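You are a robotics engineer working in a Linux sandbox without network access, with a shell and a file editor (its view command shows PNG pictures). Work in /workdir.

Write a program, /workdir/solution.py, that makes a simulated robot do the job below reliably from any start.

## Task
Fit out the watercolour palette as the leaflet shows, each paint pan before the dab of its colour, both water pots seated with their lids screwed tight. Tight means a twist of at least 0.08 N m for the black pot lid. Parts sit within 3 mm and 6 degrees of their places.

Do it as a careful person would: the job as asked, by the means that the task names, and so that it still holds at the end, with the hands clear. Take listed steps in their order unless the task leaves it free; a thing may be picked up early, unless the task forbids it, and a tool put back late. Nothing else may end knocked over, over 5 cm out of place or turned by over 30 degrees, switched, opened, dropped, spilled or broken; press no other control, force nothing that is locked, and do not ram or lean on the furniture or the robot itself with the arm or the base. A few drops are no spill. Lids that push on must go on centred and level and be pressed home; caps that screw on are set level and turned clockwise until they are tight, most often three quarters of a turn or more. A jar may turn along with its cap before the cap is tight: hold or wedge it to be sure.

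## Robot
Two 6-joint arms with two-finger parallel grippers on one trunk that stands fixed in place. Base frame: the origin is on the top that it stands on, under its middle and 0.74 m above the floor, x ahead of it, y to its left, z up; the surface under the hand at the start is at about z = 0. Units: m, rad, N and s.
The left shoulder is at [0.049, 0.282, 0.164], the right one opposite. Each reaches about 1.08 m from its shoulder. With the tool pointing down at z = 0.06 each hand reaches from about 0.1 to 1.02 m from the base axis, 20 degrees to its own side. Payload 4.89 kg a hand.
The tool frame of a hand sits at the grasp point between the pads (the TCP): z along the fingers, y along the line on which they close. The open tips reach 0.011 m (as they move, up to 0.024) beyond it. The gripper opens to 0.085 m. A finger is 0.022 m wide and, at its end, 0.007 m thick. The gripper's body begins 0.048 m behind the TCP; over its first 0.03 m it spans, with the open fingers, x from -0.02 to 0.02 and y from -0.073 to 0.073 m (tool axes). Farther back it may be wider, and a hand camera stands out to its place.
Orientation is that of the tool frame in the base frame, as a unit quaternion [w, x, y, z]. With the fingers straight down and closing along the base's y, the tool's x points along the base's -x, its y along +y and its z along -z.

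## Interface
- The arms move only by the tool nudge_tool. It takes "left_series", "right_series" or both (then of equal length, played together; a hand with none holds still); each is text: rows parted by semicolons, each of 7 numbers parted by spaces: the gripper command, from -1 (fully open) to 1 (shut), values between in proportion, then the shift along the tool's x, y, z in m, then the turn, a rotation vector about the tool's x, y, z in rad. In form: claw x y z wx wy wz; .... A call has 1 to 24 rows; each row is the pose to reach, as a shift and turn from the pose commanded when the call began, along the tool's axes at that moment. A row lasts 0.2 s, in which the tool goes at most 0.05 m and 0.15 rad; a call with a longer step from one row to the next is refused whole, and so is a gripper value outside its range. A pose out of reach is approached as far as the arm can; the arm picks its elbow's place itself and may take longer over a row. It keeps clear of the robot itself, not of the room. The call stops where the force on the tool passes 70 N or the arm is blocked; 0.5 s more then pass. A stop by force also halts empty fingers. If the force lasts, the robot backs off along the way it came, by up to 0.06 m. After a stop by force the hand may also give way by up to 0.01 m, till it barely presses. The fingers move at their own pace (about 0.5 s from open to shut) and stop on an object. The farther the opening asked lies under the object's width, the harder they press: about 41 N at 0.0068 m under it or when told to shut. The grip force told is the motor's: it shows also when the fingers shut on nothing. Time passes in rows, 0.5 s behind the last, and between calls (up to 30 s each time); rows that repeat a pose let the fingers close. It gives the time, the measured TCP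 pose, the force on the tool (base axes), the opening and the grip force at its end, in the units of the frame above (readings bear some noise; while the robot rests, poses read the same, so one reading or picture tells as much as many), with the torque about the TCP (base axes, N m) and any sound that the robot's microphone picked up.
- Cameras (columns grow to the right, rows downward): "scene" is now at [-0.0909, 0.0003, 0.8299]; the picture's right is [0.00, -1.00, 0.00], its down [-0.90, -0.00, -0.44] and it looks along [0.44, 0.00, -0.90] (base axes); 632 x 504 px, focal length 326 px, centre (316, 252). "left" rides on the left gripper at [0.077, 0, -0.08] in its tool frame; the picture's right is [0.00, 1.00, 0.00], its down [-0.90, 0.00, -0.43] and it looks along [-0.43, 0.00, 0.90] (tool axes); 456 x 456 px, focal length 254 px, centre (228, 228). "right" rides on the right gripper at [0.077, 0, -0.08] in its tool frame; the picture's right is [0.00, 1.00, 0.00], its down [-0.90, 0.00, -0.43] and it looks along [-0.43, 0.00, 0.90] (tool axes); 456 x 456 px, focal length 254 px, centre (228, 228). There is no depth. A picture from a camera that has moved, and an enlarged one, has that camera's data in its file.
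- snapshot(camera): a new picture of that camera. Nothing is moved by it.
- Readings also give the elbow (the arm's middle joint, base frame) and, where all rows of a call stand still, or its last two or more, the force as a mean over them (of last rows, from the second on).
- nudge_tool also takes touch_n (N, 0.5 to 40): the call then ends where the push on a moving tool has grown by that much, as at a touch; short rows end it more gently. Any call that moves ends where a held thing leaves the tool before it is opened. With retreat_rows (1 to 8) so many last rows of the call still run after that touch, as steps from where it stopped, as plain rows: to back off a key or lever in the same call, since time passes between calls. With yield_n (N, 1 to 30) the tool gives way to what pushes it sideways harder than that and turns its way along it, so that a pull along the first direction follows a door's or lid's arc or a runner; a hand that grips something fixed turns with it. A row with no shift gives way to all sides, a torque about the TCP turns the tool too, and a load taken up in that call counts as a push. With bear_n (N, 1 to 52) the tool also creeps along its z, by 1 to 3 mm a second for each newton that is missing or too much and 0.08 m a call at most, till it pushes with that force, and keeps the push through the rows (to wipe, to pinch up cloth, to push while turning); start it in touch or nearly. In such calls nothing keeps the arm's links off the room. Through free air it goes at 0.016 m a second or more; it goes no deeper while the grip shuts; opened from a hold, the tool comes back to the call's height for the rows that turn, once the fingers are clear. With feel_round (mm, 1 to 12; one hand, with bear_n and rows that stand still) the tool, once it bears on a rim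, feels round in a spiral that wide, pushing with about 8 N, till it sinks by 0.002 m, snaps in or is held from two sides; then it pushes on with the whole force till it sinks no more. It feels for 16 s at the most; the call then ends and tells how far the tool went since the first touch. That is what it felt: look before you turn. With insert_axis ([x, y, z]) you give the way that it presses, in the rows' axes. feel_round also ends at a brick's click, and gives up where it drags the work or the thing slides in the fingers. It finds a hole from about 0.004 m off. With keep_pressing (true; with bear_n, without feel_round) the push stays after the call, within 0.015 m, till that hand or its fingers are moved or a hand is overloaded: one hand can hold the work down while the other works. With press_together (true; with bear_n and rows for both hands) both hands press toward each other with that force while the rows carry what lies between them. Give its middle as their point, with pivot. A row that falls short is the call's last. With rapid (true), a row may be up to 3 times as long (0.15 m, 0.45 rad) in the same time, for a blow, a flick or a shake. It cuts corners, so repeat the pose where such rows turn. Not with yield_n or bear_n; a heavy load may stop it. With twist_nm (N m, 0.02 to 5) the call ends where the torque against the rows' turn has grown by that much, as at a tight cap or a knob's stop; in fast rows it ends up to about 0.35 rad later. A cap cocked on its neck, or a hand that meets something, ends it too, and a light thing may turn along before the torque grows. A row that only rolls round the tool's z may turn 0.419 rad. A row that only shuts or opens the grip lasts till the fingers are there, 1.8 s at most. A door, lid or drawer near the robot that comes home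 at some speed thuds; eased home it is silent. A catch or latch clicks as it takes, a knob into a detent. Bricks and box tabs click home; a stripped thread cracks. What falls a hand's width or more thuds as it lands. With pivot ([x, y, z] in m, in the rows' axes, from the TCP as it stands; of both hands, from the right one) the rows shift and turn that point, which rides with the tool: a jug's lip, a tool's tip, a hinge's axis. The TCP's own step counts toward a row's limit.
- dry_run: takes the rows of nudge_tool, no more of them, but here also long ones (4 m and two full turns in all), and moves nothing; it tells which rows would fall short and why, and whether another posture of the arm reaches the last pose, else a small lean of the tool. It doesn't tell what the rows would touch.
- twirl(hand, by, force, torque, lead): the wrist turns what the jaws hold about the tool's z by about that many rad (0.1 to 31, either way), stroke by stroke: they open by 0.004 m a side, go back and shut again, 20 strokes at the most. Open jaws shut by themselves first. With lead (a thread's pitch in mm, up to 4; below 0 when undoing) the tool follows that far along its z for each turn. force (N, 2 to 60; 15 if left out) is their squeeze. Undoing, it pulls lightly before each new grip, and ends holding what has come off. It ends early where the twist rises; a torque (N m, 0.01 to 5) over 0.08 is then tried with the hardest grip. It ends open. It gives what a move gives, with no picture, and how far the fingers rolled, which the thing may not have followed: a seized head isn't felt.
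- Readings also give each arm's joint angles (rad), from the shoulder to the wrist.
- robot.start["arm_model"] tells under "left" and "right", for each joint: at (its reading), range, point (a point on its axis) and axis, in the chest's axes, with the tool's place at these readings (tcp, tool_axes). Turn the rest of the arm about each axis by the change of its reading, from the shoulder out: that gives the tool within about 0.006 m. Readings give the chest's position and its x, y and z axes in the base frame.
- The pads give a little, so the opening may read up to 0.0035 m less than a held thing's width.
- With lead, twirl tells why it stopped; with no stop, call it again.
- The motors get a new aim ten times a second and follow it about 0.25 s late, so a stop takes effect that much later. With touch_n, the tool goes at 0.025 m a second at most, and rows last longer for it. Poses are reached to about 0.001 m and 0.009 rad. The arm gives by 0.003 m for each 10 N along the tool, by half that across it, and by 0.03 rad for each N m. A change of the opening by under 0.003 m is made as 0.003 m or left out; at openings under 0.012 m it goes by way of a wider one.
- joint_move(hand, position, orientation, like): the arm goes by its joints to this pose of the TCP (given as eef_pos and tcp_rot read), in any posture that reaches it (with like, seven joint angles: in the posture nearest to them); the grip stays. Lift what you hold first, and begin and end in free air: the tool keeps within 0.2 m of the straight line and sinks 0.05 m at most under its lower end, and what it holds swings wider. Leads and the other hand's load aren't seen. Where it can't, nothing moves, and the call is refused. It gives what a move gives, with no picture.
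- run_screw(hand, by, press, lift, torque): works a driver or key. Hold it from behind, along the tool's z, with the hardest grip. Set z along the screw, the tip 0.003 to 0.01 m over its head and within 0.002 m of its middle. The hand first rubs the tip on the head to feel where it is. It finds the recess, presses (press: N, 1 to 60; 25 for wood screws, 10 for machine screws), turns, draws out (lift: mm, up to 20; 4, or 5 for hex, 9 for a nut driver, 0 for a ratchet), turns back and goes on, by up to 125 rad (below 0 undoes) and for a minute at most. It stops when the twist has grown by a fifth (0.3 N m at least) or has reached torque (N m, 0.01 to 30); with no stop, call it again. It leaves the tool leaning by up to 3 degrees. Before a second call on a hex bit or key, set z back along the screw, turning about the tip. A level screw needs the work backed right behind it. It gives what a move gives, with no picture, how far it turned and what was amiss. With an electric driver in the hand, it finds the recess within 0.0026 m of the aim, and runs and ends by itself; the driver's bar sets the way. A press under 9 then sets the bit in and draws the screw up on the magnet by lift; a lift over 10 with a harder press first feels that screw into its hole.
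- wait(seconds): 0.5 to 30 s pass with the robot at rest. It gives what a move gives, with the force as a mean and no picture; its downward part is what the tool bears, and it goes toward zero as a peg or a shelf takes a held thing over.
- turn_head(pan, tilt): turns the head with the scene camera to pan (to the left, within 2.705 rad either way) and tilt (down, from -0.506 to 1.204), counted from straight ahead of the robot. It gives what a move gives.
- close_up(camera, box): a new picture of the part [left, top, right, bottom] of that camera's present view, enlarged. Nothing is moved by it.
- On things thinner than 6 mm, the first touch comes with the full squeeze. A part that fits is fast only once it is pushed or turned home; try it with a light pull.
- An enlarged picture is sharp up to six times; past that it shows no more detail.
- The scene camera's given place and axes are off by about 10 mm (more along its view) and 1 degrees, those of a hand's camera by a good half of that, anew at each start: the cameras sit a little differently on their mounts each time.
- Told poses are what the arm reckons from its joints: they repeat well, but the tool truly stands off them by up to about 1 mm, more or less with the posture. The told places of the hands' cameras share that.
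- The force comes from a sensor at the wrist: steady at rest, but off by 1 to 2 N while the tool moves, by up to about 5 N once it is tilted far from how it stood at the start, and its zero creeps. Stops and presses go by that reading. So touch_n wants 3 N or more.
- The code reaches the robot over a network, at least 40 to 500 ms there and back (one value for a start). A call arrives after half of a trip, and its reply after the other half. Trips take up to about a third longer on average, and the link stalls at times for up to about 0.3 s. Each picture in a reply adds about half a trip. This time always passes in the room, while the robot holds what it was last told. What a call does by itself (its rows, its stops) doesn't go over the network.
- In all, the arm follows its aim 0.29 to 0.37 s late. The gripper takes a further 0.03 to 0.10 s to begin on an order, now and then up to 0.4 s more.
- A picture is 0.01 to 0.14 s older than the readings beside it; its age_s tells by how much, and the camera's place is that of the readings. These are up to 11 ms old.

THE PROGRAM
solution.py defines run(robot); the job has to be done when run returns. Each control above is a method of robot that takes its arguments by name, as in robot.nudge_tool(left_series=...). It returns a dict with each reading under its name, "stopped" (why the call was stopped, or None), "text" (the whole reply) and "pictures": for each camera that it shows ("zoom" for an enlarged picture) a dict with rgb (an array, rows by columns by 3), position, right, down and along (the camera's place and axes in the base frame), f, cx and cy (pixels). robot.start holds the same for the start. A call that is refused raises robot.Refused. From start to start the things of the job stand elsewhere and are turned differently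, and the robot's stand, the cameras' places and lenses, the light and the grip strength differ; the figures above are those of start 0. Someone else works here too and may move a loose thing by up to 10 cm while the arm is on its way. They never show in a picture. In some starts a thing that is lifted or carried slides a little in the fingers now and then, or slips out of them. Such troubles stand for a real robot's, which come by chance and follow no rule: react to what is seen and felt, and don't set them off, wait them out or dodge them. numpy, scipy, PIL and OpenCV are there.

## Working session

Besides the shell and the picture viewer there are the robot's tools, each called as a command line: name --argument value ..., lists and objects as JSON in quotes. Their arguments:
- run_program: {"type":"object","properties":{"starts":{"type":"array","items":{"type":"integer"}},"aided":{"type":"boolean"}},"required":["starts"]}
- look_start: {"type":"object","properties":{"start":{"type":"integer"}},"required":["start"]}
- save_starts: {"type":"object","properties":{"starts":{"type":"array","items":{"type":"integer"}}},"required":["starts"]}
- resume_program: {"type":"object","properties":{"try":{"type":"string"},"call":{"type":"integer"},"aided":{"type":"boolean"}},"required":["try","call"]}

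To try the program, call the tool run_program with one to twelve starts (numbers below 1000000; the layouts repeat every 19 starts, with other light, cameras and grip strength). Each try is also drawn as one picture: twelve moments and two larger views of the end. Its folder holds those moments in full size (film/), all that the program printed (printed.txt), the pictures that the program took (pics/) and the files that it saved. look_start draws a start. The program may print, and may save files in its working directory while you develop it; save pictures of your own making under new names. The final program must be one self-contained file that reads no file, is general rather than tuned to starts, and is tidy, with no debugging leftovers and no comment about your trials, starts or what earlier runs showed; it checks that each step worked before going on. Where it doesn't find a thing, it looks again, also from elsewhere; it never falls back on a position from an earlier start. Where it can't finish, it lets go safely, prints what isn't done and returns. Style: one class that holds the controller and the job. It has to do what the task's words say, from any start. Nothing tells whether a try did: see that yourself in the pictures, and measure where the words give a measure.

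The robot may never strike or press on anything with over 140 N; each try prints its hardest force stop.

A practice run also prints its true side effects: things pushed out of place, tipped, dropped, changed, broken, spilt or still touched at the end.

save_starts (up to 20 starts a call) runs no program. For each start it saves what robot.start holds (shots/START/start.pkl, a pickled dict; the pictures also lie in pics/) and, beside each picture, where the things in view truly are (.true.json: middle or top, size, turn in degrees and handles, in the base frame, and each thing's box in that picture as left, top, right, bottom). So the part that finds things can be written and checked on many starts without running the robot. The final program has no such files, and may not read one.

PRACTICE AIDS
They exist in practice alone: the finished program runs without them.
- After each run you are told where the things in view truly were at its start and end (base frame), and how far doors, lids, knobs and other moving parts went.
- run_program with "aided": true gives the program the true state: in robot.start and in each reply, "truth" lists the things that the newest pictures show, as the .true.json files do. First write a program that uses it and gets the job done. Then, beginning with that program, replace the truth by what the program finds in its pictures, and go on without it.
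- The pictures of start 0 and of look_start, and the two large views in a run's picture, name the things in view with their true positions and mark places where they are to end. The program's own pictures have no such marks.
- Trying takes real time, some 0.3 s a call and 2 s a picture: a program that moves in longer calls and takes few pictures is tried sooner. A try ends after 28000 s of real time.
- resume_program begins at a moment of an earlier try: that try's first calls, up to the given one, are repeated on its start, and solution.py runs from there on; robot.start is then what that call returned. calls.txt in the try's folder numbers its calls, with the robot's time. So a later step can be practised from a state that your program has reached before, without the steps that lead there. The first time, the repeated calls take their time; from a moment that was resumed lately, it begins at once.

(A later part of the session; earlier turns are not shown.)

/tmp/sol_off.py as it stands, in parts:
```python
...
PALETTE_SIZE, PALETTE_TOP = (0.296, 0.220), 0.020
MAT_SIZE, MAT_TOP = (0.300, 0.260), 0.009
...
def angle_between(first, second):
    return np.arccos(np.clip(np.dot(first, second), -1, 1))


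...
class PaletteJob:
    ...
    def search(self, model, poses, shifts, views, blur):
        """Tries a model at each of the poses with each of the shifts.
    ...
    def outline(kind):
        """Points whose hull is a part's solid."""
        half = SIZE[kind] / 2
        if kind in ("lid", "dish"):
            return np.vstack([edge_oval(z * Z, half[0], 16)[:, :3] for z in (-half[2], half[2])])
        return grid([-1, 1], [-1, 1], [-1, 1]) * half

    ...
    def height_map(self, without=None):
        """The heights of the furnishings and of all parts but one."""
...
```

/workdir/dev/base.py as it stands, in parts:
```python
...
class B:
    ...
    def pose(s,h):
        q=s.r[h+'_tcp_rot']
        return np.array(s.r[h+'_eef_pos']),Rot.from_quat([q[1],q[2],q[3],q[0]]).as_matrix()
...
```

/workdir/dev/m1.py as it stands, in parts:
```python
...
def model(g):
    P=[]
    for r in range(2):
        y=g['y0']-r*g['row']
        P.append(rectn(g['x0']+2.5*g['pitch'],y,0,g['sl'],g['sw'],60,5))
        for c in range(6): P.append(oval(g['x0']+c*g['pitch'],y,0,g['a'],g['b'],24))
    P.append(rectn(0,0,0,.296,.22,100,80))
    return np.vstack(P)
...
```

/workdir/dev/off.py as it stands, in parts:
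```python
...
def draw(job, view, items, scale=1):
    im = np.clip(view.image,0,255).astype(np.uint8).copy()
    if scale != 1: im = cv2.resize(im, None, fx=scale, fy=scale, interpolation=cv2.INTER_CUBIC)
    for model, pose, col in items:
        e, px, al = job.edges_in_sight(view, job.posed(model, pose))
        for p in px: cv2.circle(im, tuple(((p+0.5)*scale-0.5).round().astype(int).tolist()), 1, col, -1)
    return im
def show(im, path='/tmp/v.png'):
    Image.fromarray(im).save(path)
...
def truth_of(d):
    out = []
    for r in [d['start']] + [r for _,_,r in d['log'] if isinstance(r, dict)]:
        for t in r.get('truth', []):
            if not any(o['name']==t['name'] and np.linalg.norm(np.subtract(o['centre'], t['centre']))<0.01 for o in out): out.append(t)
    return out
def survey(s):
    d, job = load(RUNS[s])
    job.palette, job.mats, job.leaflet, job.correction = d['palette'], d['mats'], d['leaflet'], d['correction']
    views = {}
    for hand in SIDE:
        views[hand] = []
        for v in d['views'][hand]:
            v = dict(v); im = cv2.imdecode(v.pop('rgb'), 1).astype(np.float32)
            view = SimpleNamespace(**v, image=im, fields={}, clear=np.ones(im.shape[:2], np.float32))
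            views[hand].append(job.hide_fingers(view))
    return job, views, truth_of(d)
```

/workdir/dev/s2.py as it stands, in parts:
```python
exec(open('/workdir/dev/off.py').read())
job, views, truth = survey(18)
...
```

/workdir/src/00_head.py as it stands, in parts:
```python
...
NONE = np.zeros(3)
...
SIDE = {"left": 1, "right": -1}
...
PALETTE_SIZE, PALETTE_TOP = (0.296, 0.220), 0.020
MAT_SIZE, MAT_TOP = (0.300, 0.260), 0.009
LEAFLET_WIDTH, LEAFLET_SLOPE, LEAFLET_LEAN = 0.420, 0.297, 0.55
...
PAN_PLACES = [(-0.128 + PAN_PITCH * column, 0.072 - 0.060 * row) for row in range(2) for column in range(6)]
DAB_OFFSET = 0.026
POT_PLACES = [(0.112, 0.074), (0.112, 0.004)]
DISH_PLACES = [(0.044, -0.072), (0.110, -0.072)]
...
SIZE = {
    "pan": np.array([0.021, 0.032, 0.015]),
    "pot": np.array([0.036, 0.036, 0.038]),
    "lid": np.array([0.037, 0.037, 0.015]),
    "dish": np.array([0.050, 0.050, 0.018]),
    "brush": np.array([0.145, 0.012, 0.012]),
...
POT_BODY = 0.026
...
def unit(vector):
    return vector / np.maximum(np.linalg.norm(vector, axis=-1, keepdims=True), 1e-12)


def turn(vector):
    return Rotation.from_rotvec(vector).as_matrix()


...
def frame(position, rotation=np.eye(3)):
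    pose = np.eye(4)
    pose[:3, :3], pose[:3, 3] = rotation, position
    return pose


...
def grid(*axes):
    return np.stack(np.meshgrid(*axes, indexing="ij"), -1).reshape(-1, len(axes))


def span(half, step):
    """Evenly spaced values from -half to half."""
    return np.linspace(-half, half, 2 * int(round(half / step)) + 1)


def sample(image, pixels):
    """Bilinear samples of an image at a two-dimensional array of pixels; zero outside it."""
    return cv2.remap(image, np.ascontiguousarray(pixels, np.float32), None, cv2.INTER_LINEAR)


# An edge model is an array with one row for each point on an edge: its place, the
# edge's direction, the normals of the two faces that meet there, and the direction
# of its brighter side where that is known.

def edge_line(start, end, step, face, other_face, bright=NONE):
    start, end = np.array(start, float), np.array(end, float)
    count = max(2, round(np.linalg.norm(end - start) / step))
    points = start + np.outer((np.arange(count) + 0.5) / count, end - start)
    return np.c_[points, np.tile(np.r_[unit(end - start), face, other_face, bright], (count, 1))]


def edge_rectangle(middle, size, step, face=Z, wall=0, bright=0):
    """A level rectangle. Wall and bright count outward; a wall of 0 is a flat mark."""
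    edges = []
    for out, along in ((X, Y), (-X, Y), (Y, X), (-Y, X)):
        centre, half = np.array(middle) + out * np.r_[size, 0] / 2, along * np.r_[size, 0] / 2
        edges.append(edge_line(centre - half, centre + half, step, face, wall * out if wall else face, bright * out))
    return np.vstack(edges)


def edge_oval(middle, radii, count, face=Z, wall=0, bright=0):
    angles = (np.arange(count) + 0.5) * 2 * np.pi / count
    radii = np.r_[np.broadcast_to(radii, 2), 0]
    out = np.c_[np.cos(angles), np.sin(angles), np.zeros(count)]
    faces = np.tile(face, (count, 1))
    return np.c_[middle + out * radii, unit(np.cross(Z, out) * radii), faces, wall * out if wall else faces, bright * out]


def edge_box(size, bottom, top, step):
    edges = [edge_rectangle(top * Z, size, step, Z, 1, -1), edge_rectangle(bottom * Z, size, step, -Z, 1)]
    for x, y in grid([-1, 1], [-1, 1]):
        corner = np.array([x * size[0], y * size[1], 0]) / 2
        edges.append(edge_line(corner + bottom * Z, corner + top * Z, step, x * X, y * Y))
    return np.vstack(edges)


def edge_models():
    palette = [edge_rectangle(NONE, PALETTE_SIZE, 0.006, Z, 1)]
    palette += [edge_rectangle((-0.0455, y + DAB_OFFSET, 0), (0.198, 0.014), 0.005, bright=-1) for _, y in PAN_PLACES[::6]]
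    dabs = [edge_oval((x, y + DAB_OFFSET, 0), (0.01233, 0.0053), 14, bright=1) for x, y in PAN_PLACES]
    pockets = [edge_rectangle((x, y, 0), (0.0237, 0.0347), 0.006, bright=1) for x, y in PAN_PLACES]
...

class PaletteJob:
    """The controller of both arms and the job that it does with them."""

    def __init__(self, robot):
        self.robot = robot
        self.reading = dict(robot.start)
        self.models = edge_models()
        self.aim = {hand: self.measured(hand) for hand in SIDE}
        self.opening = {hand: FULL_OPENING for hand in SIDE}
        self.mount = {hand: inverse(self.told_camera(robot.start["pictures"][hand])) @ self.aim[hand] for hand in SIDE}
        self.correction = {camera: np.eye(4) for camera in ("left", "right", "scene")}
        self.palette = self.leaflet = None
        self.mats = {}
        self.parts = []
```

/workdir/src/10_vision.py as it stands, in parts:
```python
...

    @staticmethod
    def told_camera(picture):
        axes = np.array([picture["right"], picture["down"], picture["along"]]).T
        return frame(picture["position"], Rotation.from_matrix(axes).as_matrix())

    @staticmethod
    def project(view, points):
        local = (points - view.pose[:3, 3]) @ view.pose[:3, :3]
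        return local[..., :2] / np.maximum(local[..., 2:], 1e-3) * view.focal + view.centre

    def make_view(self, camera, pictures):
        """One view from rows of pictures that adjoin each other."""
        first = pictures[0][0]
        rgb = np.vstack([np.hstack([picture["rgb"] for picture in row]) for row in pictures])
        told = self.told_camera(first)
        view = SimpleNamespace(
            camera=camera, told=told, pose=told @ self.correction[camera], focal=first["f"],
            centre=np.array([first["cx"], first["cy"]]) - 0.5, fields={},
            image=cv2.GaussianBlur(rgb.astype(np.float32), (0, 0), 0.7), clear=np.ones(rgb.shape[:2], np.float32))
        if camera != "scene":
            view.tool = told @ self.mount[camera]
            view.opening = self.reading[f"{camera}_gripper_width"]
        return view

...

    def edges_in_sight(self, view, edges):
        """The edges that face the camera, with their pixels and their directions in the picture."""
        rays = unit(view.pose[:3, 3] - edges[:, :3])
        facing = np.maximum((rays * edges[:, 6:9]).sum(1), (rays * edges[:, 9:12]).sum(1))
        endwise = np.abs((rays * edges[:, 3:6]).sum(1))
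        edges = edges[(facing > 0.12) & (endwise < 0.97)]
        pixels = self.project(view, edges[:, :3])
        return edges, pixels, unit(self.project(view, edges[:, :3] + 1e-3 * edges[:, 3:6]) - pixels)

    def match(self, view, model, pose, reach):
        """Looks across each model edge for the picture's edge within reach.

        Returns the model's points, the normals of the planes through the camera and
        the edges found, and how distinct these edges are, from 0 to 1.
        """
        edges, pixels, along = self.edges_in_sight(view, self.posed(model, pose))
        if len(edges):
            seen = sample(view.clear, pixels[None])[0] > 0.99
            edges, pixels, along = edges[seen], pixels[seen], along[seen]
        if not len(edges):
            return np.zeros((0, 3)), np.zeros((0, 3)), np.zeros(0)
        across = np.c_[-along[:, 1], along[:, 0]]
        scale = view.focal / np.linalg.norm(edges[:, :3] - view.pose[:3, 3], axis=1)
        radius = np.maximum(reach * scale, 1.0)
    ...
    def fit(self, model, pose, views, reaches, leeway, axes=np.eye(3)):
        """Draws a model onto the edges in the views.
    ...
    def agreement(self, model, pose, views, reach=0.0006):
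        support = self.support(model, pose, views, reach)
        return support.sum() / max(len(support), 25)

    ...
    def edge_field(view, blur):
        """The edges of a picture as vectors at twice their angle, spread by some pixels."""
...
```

View /tmp/v.png

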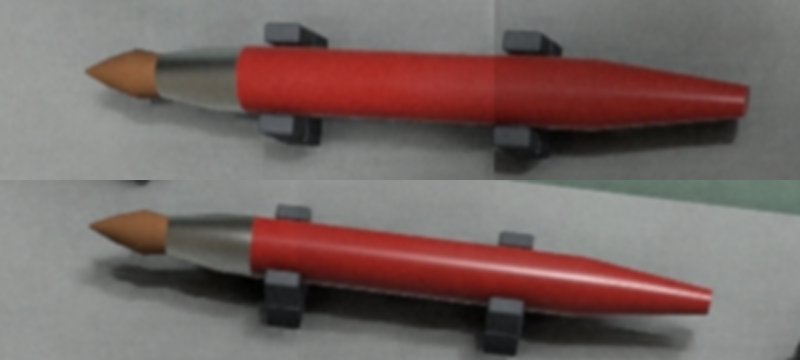

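```bash
cd /workdir; python - <<'EOF'
s=open('src/00_head.py').read()
old=s[s.index('# An edge model is'):s.index('class PaletteJob')]
new='''# An edge model is an array with one row for each point on an edge: its place, the
# edge's direction, the normals of the two faces that meet there, the direction of its
# brighter side where that is known, and a radius. With a radius, the point lies on the
# axis of something round and stands for its outline.

def edge_line(start, end, step, face=NONE, other_face=NONE, bright=NONE):
    start, end = np.array(start, float), np.array(end, float)
    count = max(2, round(np.linalg.norm(end - start) / step))
    points = start + np.outer((np.arange(count) + 0.5) / count, end - start)
    return np.c_[points, np.tile(np.r_[unit(end - start), face, other_face, bright, 0], (count, 1))]


def edge_rectangle(middle, size, step, face=Z, wall=0, bright=0):
    """A level rectangle. Wall and bright count outward; a wall of 0 is a flat mark."""
    edges = []
    for out, along in ((X, Y), (-X, Y), (Y, X), (-Y, X)):
        centre, half = np.array(middle) + out * np.r_[size, 0] / 2, along * np.r_[size, 0] / 2
        edges.append(edge_line(centre - half, centre + half, step, face, wall * out if wall else face, bright * out))
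    return np.vstack(edges)


def edge_oval(middle, radii, count, face=Z, wall=0, bright=0):
    angles = (np.arange(count) + 0.5) * 2 * np.pi / count
    radii = np.r_[np.broadcast_to(radii, 2), 0]
    out = np.c_[np.cos(angles), np.sin(angles), np.zeros(count)]
    faces = np.tile(face, (count, 1))
    return np.c_[middle + out * radii, unit(np.cross(Z, out) * radii), faces,
                 wall * out if wall else faces, bright * out, np.zeros(count)]


def edge_box(size, bottom, top, step):
    edges = [edge_rectangle(top * Z, size, step, Z, 1, -1), edge_rectangle(bottom * Z, size, step, -Z, 1)]
    for x, y in grid([-1, 1], [-1, 1]):
        corner = np.array([x * size[0], y * size[1], 0]) / 2
        edges.append(edge_line(corner + bottom * Z, corner + top * Z, step, x * X, y * Y))
    return np.vstack(edges)


def edge_round(heights, radii, step):
    """The two outlines of a shape that is round about z."""
    edges = np.vstack([edge_line(heights[0] * Z, heights[-1] * Z, step), edge_line(heights[-1] * Z, heights[0] * Z, step)])
    edges[:, 15] = np.interp(edges[:, 2], heights, radii)
    return edges


def posed(model, pose):
    edges = model.copy()
    edges[:, :15] = (model[:, :15].reshape(-1, 3) @ pose[:3, :3].T).reshape(-1, 15)
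    edges[:, :3] += pose[:3, 3]
    return edges


def edge_models():
    palette = [edge_rectangle(NONE, PALETTE_SIZE, 0.006, Z, 1)]
    palette += [edge_rectangle((-0.0455, y + DAB_OFFSET, 0), (0.198, 0.014), 0.005, bright=-1) for _, y in PAN_PLACES[::6]]
    dabs = [edge_oval((x, y + DAB_OFFSET, 0), (0.01233, 0.0053), 14, bright=1) for x, y in PAN_PLACES]
    pockets = [edge_rectangle((x, y, 0), (0.0237, 0.0347), 0.006, bright=1) for x, y in PAN_PLACES]
    pockets += [edge_rectangle((x, y, 0), (0.039, 0.039), 0.004, bright=1) for x, y in POT_PLACES]
    pockets += [edge_oval((x, y, 0), 0.0264, 40, bright=1) for x, y in DISH_PLACES]
    sheet = edge_rectangle(LEAFLET_SLOPE / 2 * X, (LEAFLET_SLOPE, LEAFLET_WIDTH), 0.008)

    pan = [edge_box(SIZE["pan"][:2], -0.0075, 0.0075, 0.0025),
           edge_rectangle(0.0075 * Z, SIZE["pan"][:2] - 0.002, 0.002, bright=1)]
    pot = [edge_box(SIZE["pot"][:2], -0.019, POT_BODY - 0.019, 0.004), edge_round((0.011, 0.019), (0.015, 0.015), 0.003),
           edge_oval(0.019 * Z, 0.015, 36, bright=-1), edge_oval(0.019 * Z, 0.0124, 36, bright=1)]
    dish = [edge_oval(0.0083 * Z, 0.0249, 60, Z, 1, -1), edge_oval(0.009 * Z, 0.0223, 60, bright=1),
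            edge_oval(-0.007 * Z, 0.025, 50, -Z, 1), edge_round((-0.007, 0.008), (0.025, 0.025), 0.003)]
    lid = [edge_oval(0.0075 * Z, 0.0173, 48, Z, 1), edge_oval(-0.0075 * Z, 0.0183, 48, -Z, 1),
           edge_round((-0.0075, 0.0065), (0.0183, 0.0183), 0.003)]
    brush = [edge_round((-0.0725, -0.0425, 0.034), (0.0025, 0.006, 0.006), 0.002),
             edge_oval(0.034 * Z, 0.006, 24, NONE, 1), edge_oval(0.0545 * Z, 0.004, 16, NONE, 1),
             edge_oval(-0.0725 * Z, 0.0025, 12, NONE, 1)]
    return {
        "board": np.vstack(palette),
        "palette": np.vstack(palette + dabs),
        "pockets": np.vstack(palette + dabs + pockets),
        "mat": edge_rectangle(NONE, MAT_SIZE, 0.008, Z, 1, -1),
        "leaflet": posed(sheet, frame(0.005 * Z, turn((LEAFLET_LEAN - np.pi / 2) * Y))),
        "pan": np.vstack(pan),
        "pot": np.vstack(pot),
        "dish": np.vstack(dish),
        "lid": np.vstack(lid),
        "brush": posed(np.vstack(brush), frame(NONE, turn(np.pi / 2 * Y))),
    }


'''
s=s.replace(old,new)
open('src/00_head.py','w').write(s)
s=open('src/10_vision.py').read()
old=s[s.index('    @staticmethod\n    def posed'):s.index('    def edges_in_sight')]
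s=s.replace(old,'').replace('self.posed(','posed(')
s=s.replace('''        edges = edges[(facing > 0.12) & (endwise < 0.97)]
''','''        keep = ((facing > 0.12) | (edges[:, 15] > 0)) & (endwise < 0.97)
        edges = edges[keep]
        edges[:, :3] += unit(np.cross(edges[:, 3:6], rays[keep])) * edges[:, 15:]
''')
s=s.replace('''        rgb = np.vstack([np.hstack([picture["rgb"] for picture in row]) for row in pictures])
''','''        rows = [self.joined([picture["rgb"].astype(np.float32) for picture in row], 1) for row in pictures]
        rgb = self.joined(rows, 0)
''').replace('cv2.GaussianBlur(rgb.astype(np.float32), (0, 0), 0.7)','cv2.GaussianBlur(rgb, (0, 0), 0.7)')
s=s.replace('''    def make_view(self''','''    @staticmethod
    def joined(images, axis):
        """Joins images, evening out their exposures."""
        gains = [1.0]
        for before, after in zip(images, images[1:]):
            gains.append(gains[-1] * np.median((before.take(-1, axis) + 1) / (after.take(0, axis) + 1)))
        return np.concatenate([image * np.float32(gain / np.mean(gains)) for image, gain in zip(images, gains)], axis)

    def make_view(self''')
open('src/10_vision.py','w').write(s)
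s=open('dev/off.py').read()
s=s.replace('job.posed(','posed(')
s=s.replace('''.astype(np.float32)
            view =''','''.astype(np.float32)
            n = im.shape[0]//2
            def jj(a, b, ax):
                g = np.median((a.take(-3, ax)+1)/(b.take(2, ax)+1)); m=(1+g)/2
                return np.concatenate([a/m, b*g/m], ax).astype(np.float32)
            im = jj(jj(im[:n,:n], im[:n,n:], 1), jj(im[n:,:n], im[n:,n:], 1), 0)
            view =''')
s=s.replace("            if not any(o['name']","            if ('board' in t['name'] or 'leaflet' in t['name']): continue\n            if not any(o['name']")
open('dev/off.py','w').write(s)
EOF
cat > src/40_detect.py <<'EOF'
    # ------------------------------------------------------------ finding the parts

    def busy_spots(self, views, middle, radius, heights):
        """The places around a point where the views show edges that run more ways than one."""
        xs, ys = middle[0] + span(radius, 0.002), middle[1] + span(radius, 0.002)
        points = grid(xs, ys, [0.02]).reshape(len(xs), len(ys), 3)
        total, seen = 0, 0
        for view in views:
            scale = view.focal / np.linalg.norm(middle - view.pose[:3, 3])
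            field = self.edge_field(view, 0.0002 * scale)
            field = np.dstack([field, np.linalg.norm(field, axis=2)])
            pixels = self.project(view, points)
            field = cv2.GaussianBlur(sample(cv2.GaussianBlur(field, (0, 0), 0.001 * scale), pixels), (0, 0), 5)
            clear = sample(view.clear, pixels)
            total, seen = total + clear * (field[..., 2] - np.linalg.norm(field[..., :2], axis=2)), seen + clear
        bustle = total / np.maximum(seen, 1)
        peaks = (bustle == cv2.dilate(bustle, np.ones((7, 7)))) & (bustle > 0.012)
        return points[peaks][np.argsort(-bustle[peaks])], bustle
EOF
cat > dev/s3.py <<'EOF'
exec(open('/workdir/dev/off.py').read())
ims=[]
for s in (16,0,14,3):
    job, views, truth = survey(s)
    row=[]
    for hand in SIDE:
        job.mats[hand] = job.fit(job.models['mat'], job.mats[hand], views[hand], (0.012,0.008,0.005,0.003,0.002), [1,1,1e-5,1e-5,1e-5,1])
        print(s, hand, job.agreement(job.models['mat'], job.mats[hand], views[hand], 0.001))
        mid = job.mats[hand][:3,3]
        spots, b = job.busy_spots(views[hand], mid, 0.22, None)
        im = cv2.cvtColor(np.clip(b*255/0.1,0,255).astype(np.uint8), cv2.COLOR_GRAY2RGB)
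        im = cv2.resize(im, None, fx=2, fy=2)
        for p in spots: cv2.circle(im, tuple(((p-mid+0.22)[[1,0]]/0.001).astype(int).tolist()), 2, (255,0,0), -1)
        for t in truth: cv2.circle(im, tuple(((t['centre']-mid+0.22)[[1,0]]/0.001).astype(int).tolist()), 2, (0,255,0), -1)
        row.append(im)
    ims.append(np.vstack(row))
show(np.hstack(ims))
EOF
python dev/s3.py
```

```text
16 left 0.8739361
16 right 0.87869
0 left 0.8440184
0 right 0.86472493
14 left 0.9400115
14 right 0.47408003
3 left 0.8714337
3 right 0.8484683
```

View /tmp/v.png

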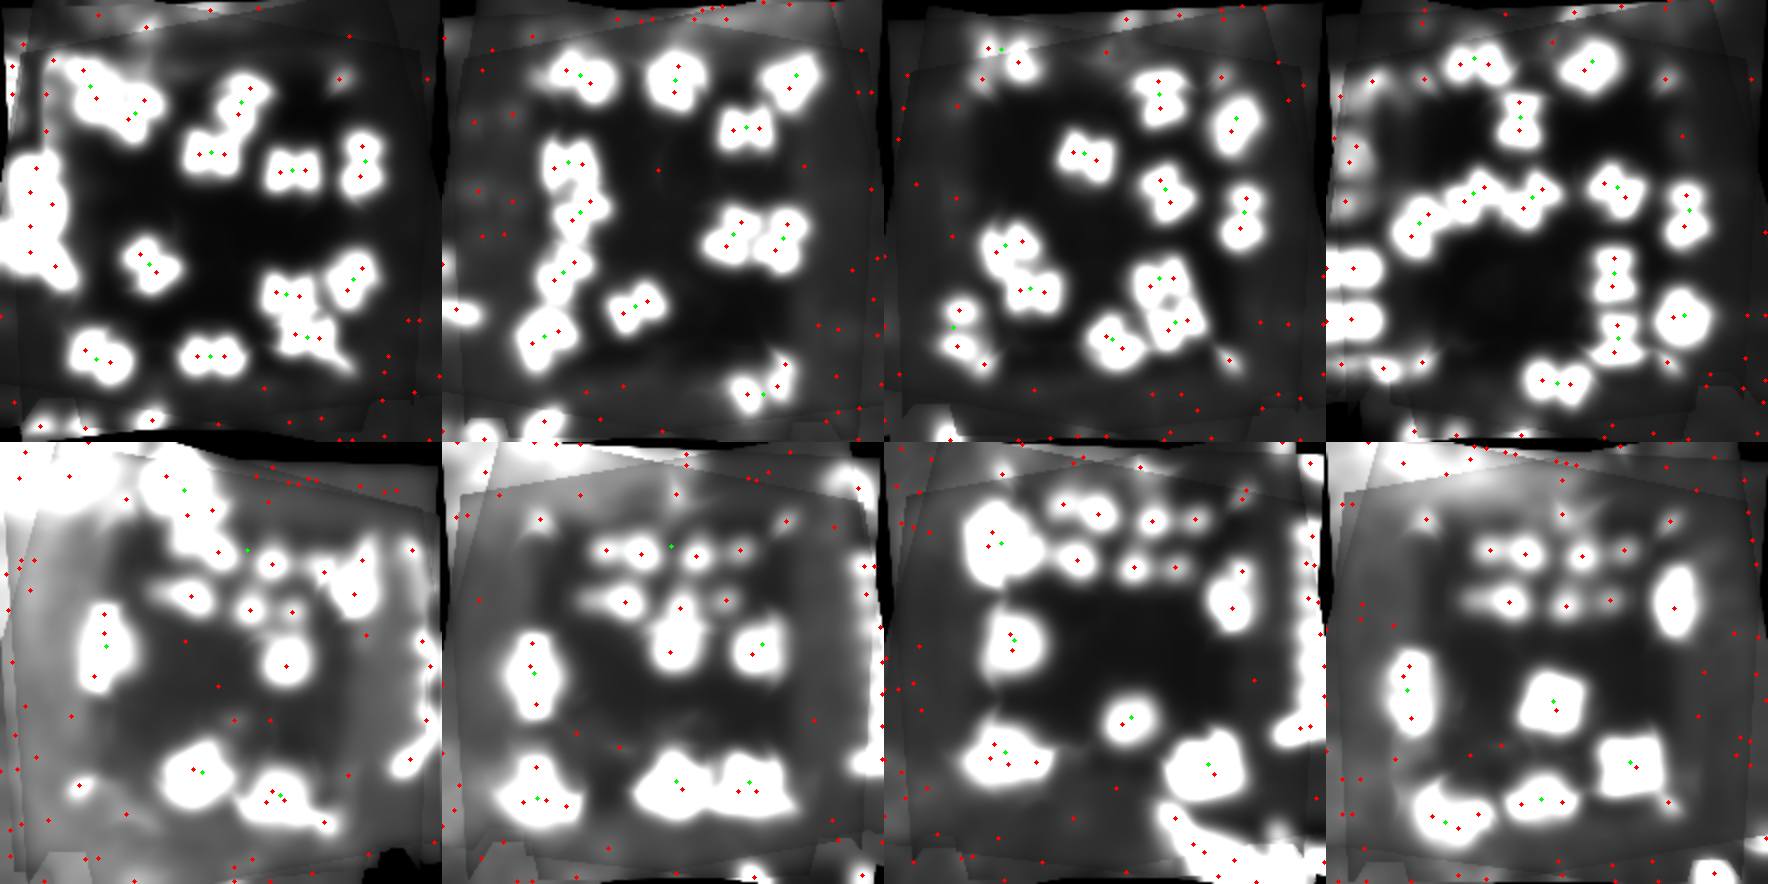

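```bash
cd /workdir; cat > src/40_detect.py <<'EOF'
    # ------------------------------------------------------------ finding the parts

    def busy_spots(self, views, middle, radius):
        """The places around a point where the views show edges that run more ways than one."""
        xs, ys = middle[0] + span(radius, 0.002), middle[1] + span(radius, 0.002)
        points = grid(xs, ys, [0.02]).reshape(len(xs), len(ys), 3)
        total, seen = 0, 0
        for view in views:
            scale = view.focal / np.linalg.norm(middle - view.pose[:3, 3])
            field = self.edge_field(view, 0.0002 * scale)
            field = np.dstack([field, np.maximum(np.linalg.norm(field, axis=2) - 0.1, 0)])
            pixels = self.project(view, points)
            field = cv2.GaussianBlur(sample(cv2.GaussianBlur(field, (0, 0), 0.001 * scale), pixels), (0, 0), 6)
            clear = sample(view.clear, pixels)
            total, seen = total + clear * (field[..., 2] - 0.6 * np.linalg.norm(field[..., :2], axis=2)), seen + clear
        bustle = total / np.maximum(seen, 1)
        peaks = (bustle == cv2.dilate(bustle, np.ones((7, 7)))) & (bustle > 0.015)
        return points[peaks][np.argsort(-bustle[peaks])] * (1, 1, 0)

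    @staticmethod
    def attitudes(kind, upright):
        """Rotations that a part may be found in: upright, or else leaning, on its side or overturned."""
        def spins(degrees, step):
            return [turn(angle * Z) for angle in np.radians(np.arange(0, degrees, step))]

        if kind == "brush":
            return spins(360, 5) if upright else [spin @ turn(tilt * Y) for spin in spins(360, 6) for tilt in (-0.15, 0.15)]
        own = {"pan": spins(180, 15), "pot": spins(90, 15)}.get(kind, [np.eye(3)])
        if upright:
            return own
        leaning = [turn(0.42 * spin[:, 0]) @ other for spin in spins(360, 45) for other in own]
        lying = [spin @ turn(np.pi / 2 * axis) for spin in spins(360, 15) for axis in ((X, Y) if kind == "pan" else (X,))]
        return leaning + lying + [turn(np.pi * X) @ other for other in own]

    def evidence(self, kind, pose, views):
        """How much speaks for a part at a pose, and the share of its edges that are borne out."""
        support = self.support(self.models[kind], pose, views, 0.0008)
        return (support - 0.45).sum() / len(self.models[kind]), support.sum() / max(len(support), 25)

    def best_guess(self, kind, spot, upright, views, ground, reach=0.018):
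        """The best fit of a part that rests near a spot."""
        model, outline = self.models[kind], self.outline(kind)
        cells = self.cells(spot + grid(span(0.024, 0.006), span(0.024, 0.006), [0]))
        levels = [level for level in (0, MAT_TOP, PALETTE_TOP) if np.isclose(ground[cells[:, 0], cells[:, 1]], level, atol=0.002).any()]
        shifts = grid(span(reach, 0.003), span(reach, 0.003), levels or [0])
        poses = [frame(spot * (1, 1, 0) - (outline @ rotation[2]).min() * Z, rotation) for rotation in self.attitudes(kind, upright)]
        leeway = [0.005, 0.005, 0.002, 0.1, 0.1, 0.2]
        guesses = []
        for pose in self.search(model[::2], poses, shifts, views, 0.0012)[:2 if upright else 6]:
            pose = self.fit(model, pose, views, (0.003, 0.002, 0.0015, 0.001), leeway)
            evidence, agreement = self.evidence(kind, pose, views)
            guesses.append(SimpleNamespace(kind=kind, pose=pose, evidence=evidence, agreement=agreement))
        return max(guesses, key=lambda guess: guess.evidence)
EOF
cat > dev/s4.py <<'EOF'
exec(open('/workdir/dev/off.py').read())
KIND={'pan':'pan','water pot':'pot','dish':'dish','lid':'lid','brush':'brush'}
def kind_of(t): return [v for k,v in KIND.items() if k in t['name']][0]
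def tilt(p): return np.degrees(angle_between(p[:3,2],Z))
for s in map(int, sys.argv[1:]):
    job, views, truth = survey(s)
    for hand in SIDE:
        t0=time.time()
        job.mats[hand] = job.fit(job.models['mat'], job.mats[hand], views[hand], (0.012,0.008,0.005,0.003,0.002), [1,1,1e-5,1e-5,1e-5,1])
        ground = job.height_map()
        mid = job.mats[hand][:3,3]
        spots = job.busy_spots(views[hand], mid, 0.22)
        print(s, hand, len(spots), time.time()-t0)
        for i,spot in enumerate(spots[:32]):
            near = min(truth[1:], key=lambda t: np.linalg.norm((t['centre']-spot)[:2]))
            dist = np.linalg.norm((near['centre']-spot)[:2])
            line = f"{i} {spot[:2]} {near['name'][:14] if dist<0.03 else '-':14s} {dist*1000:3.0f} t{near['tilt']:2d}"
            t0=time.time()
            for kind in (['pan'] if hand=='left' else ['pot','dish','lid']):
                for up in (True,False):
                    g = job.best_guess(kind, spot, up, views[hand], ground)
                    line += f" | {kind} {g.evidence:.2f} {g.agreement:.2f} t{tilt(g.pose):.0f} e{np.linalg.norm(g.pose[:3,3]-near['centre'])*1000:.1f}"
            print(line, f'{time.time()-t0:.2f}')
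EOF
python dev/s4.py 0
```

```text
0 left 34 0.40558838844299316
0 [0.3685 0.4183] brown paint pa  13 t 0 | pan 1.04 0.93 t1 e1.0 | pan 1.04 0.93 t1 e1.0 0.94
1 [0.3625 0.3663] yellow paint p  12 t 0 | pan 1.00 0.94 t1 e1.0 | pan 0.69 0.75 t12 e1.9 0.53
2 [0.4485 0.1943] orange paint p  11 t 0 | pan 1.07 0.93 t1 e1.5 | pan 1.08 0.93 t1 e1.5 0.57
3 [0.5425 0.1823] -               88 t 0 | pan -0.08 0.38 t7 e100.6 | pan 0.20 0.64 t90 e101.7 0.53
4 [0.5565 0.1803] -              102 t 0 | pan -0.05 0.40 t7 e102.2 | pan 0.16 0.61 t90 e100.0 0.43
5 [0.2805 0.2203] red paint pan   11 t 0 | pan 1.10 0.96 t1 e1.1 | pan 1.10 0.96 t1 e1.2 0.54
6 [0.2825 0.1963] red paint pan   13 t 0 | pan 1.10 0.96 t1 e1.1 | pan 1.10 0.96 t0 e1.2 0.43
7 [0.4005 0.1963] teal paint pan  12 t 0 | pan 1.13 0.95 t0 e1.2 | pan 1.16 0.95 t0 e1.2 0.43
8 [0.2005 0.2303] green paint pa  11 t 0 | pan 1.19 0.95 t0 e1.0 | pan 1.18 0.94 t1 e1.0 0.61
9 [0.4625 0.1743] orange paint p  13 t 0 | pan 1.07 0.93 t1 e1.4 | pan 1.03 0.93 t3 e1.2 0.60
10 [0.2105 0.3123] grey paint pan  12 t 0 | pan 1.12 0.92 t0 e0.4 | pan 1.12 0.92 t0 e0.5 0.62
11 [0.3385 0.2143] blue paint pan  10 t 0 | pan 1.12 0.93 t1 e1.0 | pan 1.14 0.94 t2 e1.3 0.41
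12 [0.2025 0.4303] black paint pa  11 t27 | pan 0.00 0.45 t6 e2.3 | pan 0.95 0.87 t28 e1.0 0.65
13 [0.2465 0.3763] purple paint p  11 t 0 | pan 0.85 0.82 t1 e1.2 | pan 0.87 0.83 t1 e1.2 0.44
14 [0.3225 0.2283] blue paint pan  11 t 0 | pan 1.12 0.93 t1 e1.1 | pan 1.14 0.94 t2 e1.1 0.40
15 [0.3825 0.2123] teal paint pan  12 t 0 | pan 1.12 0.94 t0 e1.1 | pan 1.17 0.95 t1 e1.4 0.40
16 [0.4325 0.2643] pink paint pan  14 t 0 | pan 1.04 0.94 t1 e0.8 | pan 1.04 0.94 t1 e0.8 0.38
17 [0.4205 0.2863] pink paint pan  11 t 0 | pan 1.04 0.94 t1 e0.8 | pan 1.04 0.94 t1 e0.8 0.36
18 [0.2465 0.3983] purple paint p  11 t 0 | pan 0.92 0.85 t1 e1.1 | pan 0.85 0.82 t1 e1.3 0.38
19 [0.5585 0.1223] -              121 t 0 | pan -0.13 0.32 t9 e111.5 | pan 0.11 0.56 t94 e105.5 0.37
20 [0.4285 0.0963] -               93 t 0 | pan -0.23 0.33 t6 e103.1 | pan 0.30 0.63 t93 e99.1 0.60
21 [0.5125 0.3883] beige paint pa  16 t90 | pan -0.22 0.36 t14 e5.4 | pan 0.65 0.73 t90 e1.5 0.63
22 [0.5025 0.4163] beige paint pa  16 t90 | pan -0.25 0.34 t2 e3.4 | pan 0.63 0.72 t90 e1.5 0.48
23 [0.3805 0.0823] -              122 t 0 | pan -0.31 0.29 t8 e116.6 | pan 0.06 0.49 t93 e117.0 0.61
24 [0.1245 0.3623] -               88 t 0 | pan -0.55 0.12 t1 e75.9 | pan -0.06 0.37 t91 e107.2 0.47
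25 [0.5485 0.0823] -              139 t 0 | pan -0.15 0.24 t2 e144.4 | pan 0.09 0.58 t94 e135.5 0.30
26 [0.1405 0.3723] -               81 t 0 | pan -0.64 0.15 t1 e77.5 | pan -0.63 0.15 t25 e79.4 0.39
27 [0.2005 0.0863] -              135 t 0 | pan -0.06 0.30 t6 e147.6 | pan 0.06 0.53 t105 e144.6 0.61
28 [0.1705 0.0843] -              139 t 0 | pan -0.05 0.32 t4 e137.4 | pan 0.08 0.76 t92 e154.2 0.53
29 [0.3105 0.0903] -              122 t 0 | pan -0.12 0.35 t3 e136.6 | pan 0.26 0.63 t90 e131.4 0.53
30 [0.1545 0.4203] -               43 t27 | pan -0.70 0.17 t3 e25.8 | pan -0.51 0.21 t24 e23.3 0.41
31 [0.3125 0.0983] -              115 t 0 | pan -0.19 0.27 t7 e132.7 | pan 0.08 0.51 t91 e129.3 0.59
0 right 36 0.43378615379333496
0 [ 0.482  -0.3119] square water p   9 t 0 | pot 0.92 0.87 t0 e1.3 | pot 0.38 0.61 t12 e4.0 | dish -0.48 0.24 t4 e20.8 | dish -0.19 0.37 t19 e12.6 | lid 0.08 0.49 t5 e14.2 | lid 0.37 0.64 t25 e5.8 1.02
1 [ 0.482  -0.2379] square water p   8 t 0 | pot 0.88 0.85 t1 e1.4 | pot 0.22 0.55 t19 e7.8 | dish -0.49 0.24 t6 e9.4 | dish -0.36 0.29 t21 e4.1 | lid 0.25 0.57 t6 e12.6 | lid 0.33 0.62 t19 e5.0 0.62
2 [ 0.572  -0.2359] -               98 t 0 | pot -0.09 0.27 t6 e108.0 | pot 0.01 0.47 t96 e114.1 | dish -0.01 0.42 t11 e122.0 | dish 0.05 0.58 t81 e100.6 | lid 0.06 0.59 t4 e113.1 | lid 0.07 0.56 t79 e101.9 0.48
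3 [ 0.448  -0.1059] -              135 t 0 | pot -0.02 0.43 t2 e142.8 | pot 0.04 0.47 t91 e138.8 | dish -0.22 0.27 t4 e148.2 | dish 0.01 0.46 t90 e131.5 | lid -0.06 0.41 t4 e138.4 | lid 0.14 0.57 t90 e136.3 1.05
4 [ 0.242  -0.3439] red watercolou  28 t 0 | pot -0.68 0.17 t3 e15.9 | pot -0.15 0.39 t92 e17.7 | dish -0.49 0.25 t5 e25.2 | dish -0.07 0.42 t90 e14.8 | lid -0.31 0.31 t5 e20.3 | lid -0.10 0.41 t91 e16.8 0.60
5 [ 0.244  -0.2919] red watercolou  25 t 0 | pot -0.62 0.20 t2 e14.1 | pot -0.04 0.43 t90 e35.3 | dish -0.56 0.22 t4 e49.0 | dish -0.18 0.32 t177 e48.4 | lid -0.32 0.30 t4 e25.2 | lid 0.05 0.47 t92 e39.9 0.60
6 [ 0.418  -0.1059] -              144 t 0 | pot -0.02 0.43 t2 e142.8 | pot -0.02 0.44 t89 e149.2 | dish -0.22 0.27 t4 e148.2 | dish 0.05 0.52 t87 e132.3 | lid 0.03 0.49 t1 e147.4 | lid 0.11 0.53 t89 e134.8 0.78
7 [ 0.292  -0.3599] -               70 t 0 | pot -0.62 0.19 t2 e58.4 | pot 0.02 0.46 t91 e51.3 | dish -0.59 0.21 t2 e59.2 | dish -0.00 0.45 t90 e62.5 | lid -0.21 0.35 t8 e67.0 | lid 0.03 0.47 t93 e71.2 0.60
8 [ 0.382  -0.1059] -              128 t 0 | pot -0.08 0.37 t2 e120.3 | pot -0.10 0.40 t89 e117.4 | dish -0.10 0.36 t11 e130.5 | dish 0.06 0.56 t89 e117.4 | lid 0.06 0.56 t3 e125.9 | lid 0.08 0.59 t175 e127.3 0.76
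9 [ 0.294  -0.3059] -               57 t 0 | pot -0.60 0.20 t1 e39.8 | pot 0.01 0.45 t91 e46.2 | dish -0.67 0.18 t1 e38.1 | dish -0.08 0.41 t89 e50.1 | lid -0.29 0.32 t2 e46.7 | lid -0.01 0.44 t87 e72.2 0.60
10 [ 0.392  -0.4539] white mixing d  27 t 0 | pot -0.43 0.27 t4 e9.2 | pot -0.38 0.29 t25 e10.2 | dish -0.60 0.19 t7 e7.8 | dish -0.38 0.30 t20 e8.1 | lid -0.05 0.42 t4 e9.1 | lid 0.13 0.51 t19 e9.0 0.91
11 [ 0.346  -0.2359] black pot lid   15 t 0 | pot -0.55 0.21 t2 e13.1 | pot -0.02 0.44 t91 e9.6 | dish -0.55 0.22 t3 e8.1 | dish -0.59 0.21 t24 e15.8 | lid 0.96 0.94 t1 e1.3 | lid 0.90 0.92 t175 e1.8 0.61
12 [ 0.494  -0.4359] white mixing d  15 t 0 | pot -0.40 0.28 t6 e6.5 | pot -0.34 0.30 t28 e12.6 | dish 1.11 0.90 t1 e1.1 | dish 1.14 0.91 t1 e1.1 | lid 0.04 0.47 t4 e7.4 | lid 0.18 0.54 t22 e9.4 0.82
13 [ 0.464  -0.4519] white mixing d  26 t 0 | pot -0.38 0.29 t4 e10.3 | pot -0.39 0.27 t22 e10.0 | dish -0.63 0.18 t2 e8.1 | dish -0.22 0.36 t22 e6.1 | lid -0.01 0.45 t5 e7.5 | lid 0.05 0.48 t21 e9.5 0.74
14 [ 0.18   -0.1299] -              183 t 0 | pot -0.20 0.25 t3 e178.6 | pot -0.08 0.33 t88 e170.4 | dish -0.26 0.23 t5 e174.4 | dish -0.08 0.37 t93 e162.8 | lid -0.27 0.27 t6 e170.6 | lid -0.07 0.40 t24 e182.8 0.89
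15 [ 0.324  -0.1059] -              120 t 0 | pot -0.05 0.39 t3 e113.0 | pot 0.03 0.49 t88 e129.1 | dish -0.11 0.32 t3 e119.7 | dish 0.02 0.47 t91 e107.2 | lid 0.08 0.59 t2 e119.1 | lid 0.17 0.71 t178 e120.1 0.79
16 [ 0.494  -0.4639] white mixing d  14 t 0 | pot -0.53 0.22 t5 e4.2 | pot -0.27 0.34 t24 e12.2 | dish 1.11 0.90 t1 e1.1 | dish 1.13 0.91 t0 e1.1 | lid 0.07 0.48 t5 e7.9 | lid 0.13 0.52 t29 e9.4 0.78
17 [ 0.354  -0.4579] white mixing d  12 t 0 | pot -0.48 0.24 t2 e9.3 | pot -0.34 0.30 t26 e12.7 | dish 1.07 0.91 t0 e1.1 | dish 1.07 0.91 t1 e1.2 | lid 0.09 0.50 t3 e8.1 | lid 0.20 0.55 t173 e8.7 0.75
18 [ 0.344  -0.3179] -               93 t 0 | pot -0.68 0.16 t2 e90.9 | pot -0.06 0.39 t178 e90.4 | dish -0.63 0.19 t2 e83.7 | dish -0.52 0.23 t29 e93.8 | lid 0.95 0.90 t3 e84.7 | lid 0.87 0.86 t175 e84.3 0.61
19 [ 0.264  -0.1139] -              132 t 0 | pot -0.09 0.35 t3 e125.2 | pot -0.03 0.42 t94 e130.1 | dish -0.06 0.40 t10 e134.1 | dish -0.05 0.42 t89 e114.2 | lid -0.10 0.36 t4 e133.0 | lid 0.03 0.47 t90 e115.3 0.76
20 [ 0.268  -0.1279] -              119 t 0 | pot -0.10 0.35 t1 e125.9 | pot -0.03 0.41 t92 e128.7 | dish -0.30 0.22 t6 e136.0 | dish -0.09 0.40 t87 e111.9 | lid -0.07 0.38 t0 e133.7 | lid 0.01 0.46 t88 e117.7 0.70
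21 [ 0.14   -0.3939] -              125 t 0 | pot -0.20 0.18 t1 e126.0 | pot -0.00 0.44 t92 e151.9 | dish -0.09 0.30 t3 e146.2 | dish 0.05 0.53 t93 e144.8 | lid -0.39 0.25 t4 e112.7 | lid 0.09 0.58 t80 e144.1 0.46
22 [ 0.134  -0.4399] -              162 t 0 | pot 0.00 0.45 t0 e166.5 | pot 0.04 0.49 t88 e174.4 | dish -0.08 0.32 t5 e168.2 | dish 0.11 0.59 t92 e152.8 | lid 0.00 0.46 t6 e169.9 | lid 0.04 0.50 t88 e155.7 0.48
23 [ 0.57   -0.1259] -              148 t 0 | pot -0.06 0.25 t1 e150.3 | pot -0.01 0.40 t25 e141.4 | dish -0.11 0.25 t6 e143.8 | dish -0.02 0.41 t92 e152.8 | lid -0.03 0.39 t5 e152.0 | lid -0.00 0.44 t91 e163.9 0.40
24 [ 0.176  -0.1499] -              177 t 0 | pot -0.68 0.13 t2 e157.5 | pot -0.09 0.33 t179 e173.1 | dish -0.41 0.14 t2 e168.6 | dish -0.06 0.38 t90 e170.2 | lid -0.13 0.36 t5 e187.1 | lid -0.08 0.39 t88 e178.9 0.68
25 [ 0.214  -0.4459] -              132 t 0 | pot -0.86 0.11 t3 e126.7 | pot -0.28 0.22 t89 e132.4 | dish -0.86 0.10 t2 e119.9 | dish -0.34 0.28 t91 e147.4 | lid -0.52 0.21 t4 e125.9 | lid -0.30 0.30 t92 e147.3 0.76
26 [ 0.556  -0.1059] -              155 t 0 | pot -0.15 0.17 t3 e141.2 | pot 0.01 0.48 t33 e168.0 | dish -0.10 0.17 t4 e180.0 | dish 0.02 0.49 t90 e173.6 | lid -0.03 0.38 t3 e176.1 | lid 0.03 0.55 t91 e170.1 0.39
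27 [ 0.148  -0.3059] -               91 t 0 | pot -0.43 0.16 t3 e79.1 | pot -0.35 0.17 t26 e80.8 | dish -0.65 0.11 t3 e75.6 | dish -0.26 0.22 t89 e75.2 | lid -0.41 0.23 t2 e79.5 | lid -0.26 0.29 t91 e80.8 0.58
28 [ 0.15   -0.3179] -               88 t 0 | pot -0.45 0.15 t1 e78.5 | pot -0.38 0.23 t90 e74.8 | dish -0.62 0.13 t3 e77.4 | dish -0.35 0.25 t91 e70.9 | lid -0.49 0.22 t2 e70.2 | lid -0.40 0.24 t20 e75.0 0.66
29 [ 0.158  -0.3019] -               81 t 0 | pot -0.46 0.15 t3 e77.8 | pot -0.34 0.24 t90 e75.7 | dish -0.62 0.12 t2 e76.7 | dish -0.21 0.26 t89 e72.7 | lid -0.50 0.21 t3 e70.0 | lid -0.26 0.28 t91 e82.9 0.64
30 [ 0.56   -0.1759] -              106 t 0 | pot -0.15 0.21 t3 e111.5 | pot -0.05 0.35 t17 e114.1 | dish -0.70 0.10 t3 e84.2 | dish -0.04 0.40 t94 e126.1 | lid -0.53 0.15 t4 e90.4 | lid 0.05 0.52 t100 e107.1 0.50
31 [ 0.182  -0.3139] -               56 t 0 | pot -0.76 0.13 t0 e50.9 | pot -0.34 0.24 t90 e75.7 | dish -0.85 0.11 t3 e51.0 | dish -0.48 0.26 t91 e44.5 | lid -0.50 0.21 t3 e70.0 | lid -0.38 0.25 t89 e68.8 0.83
```

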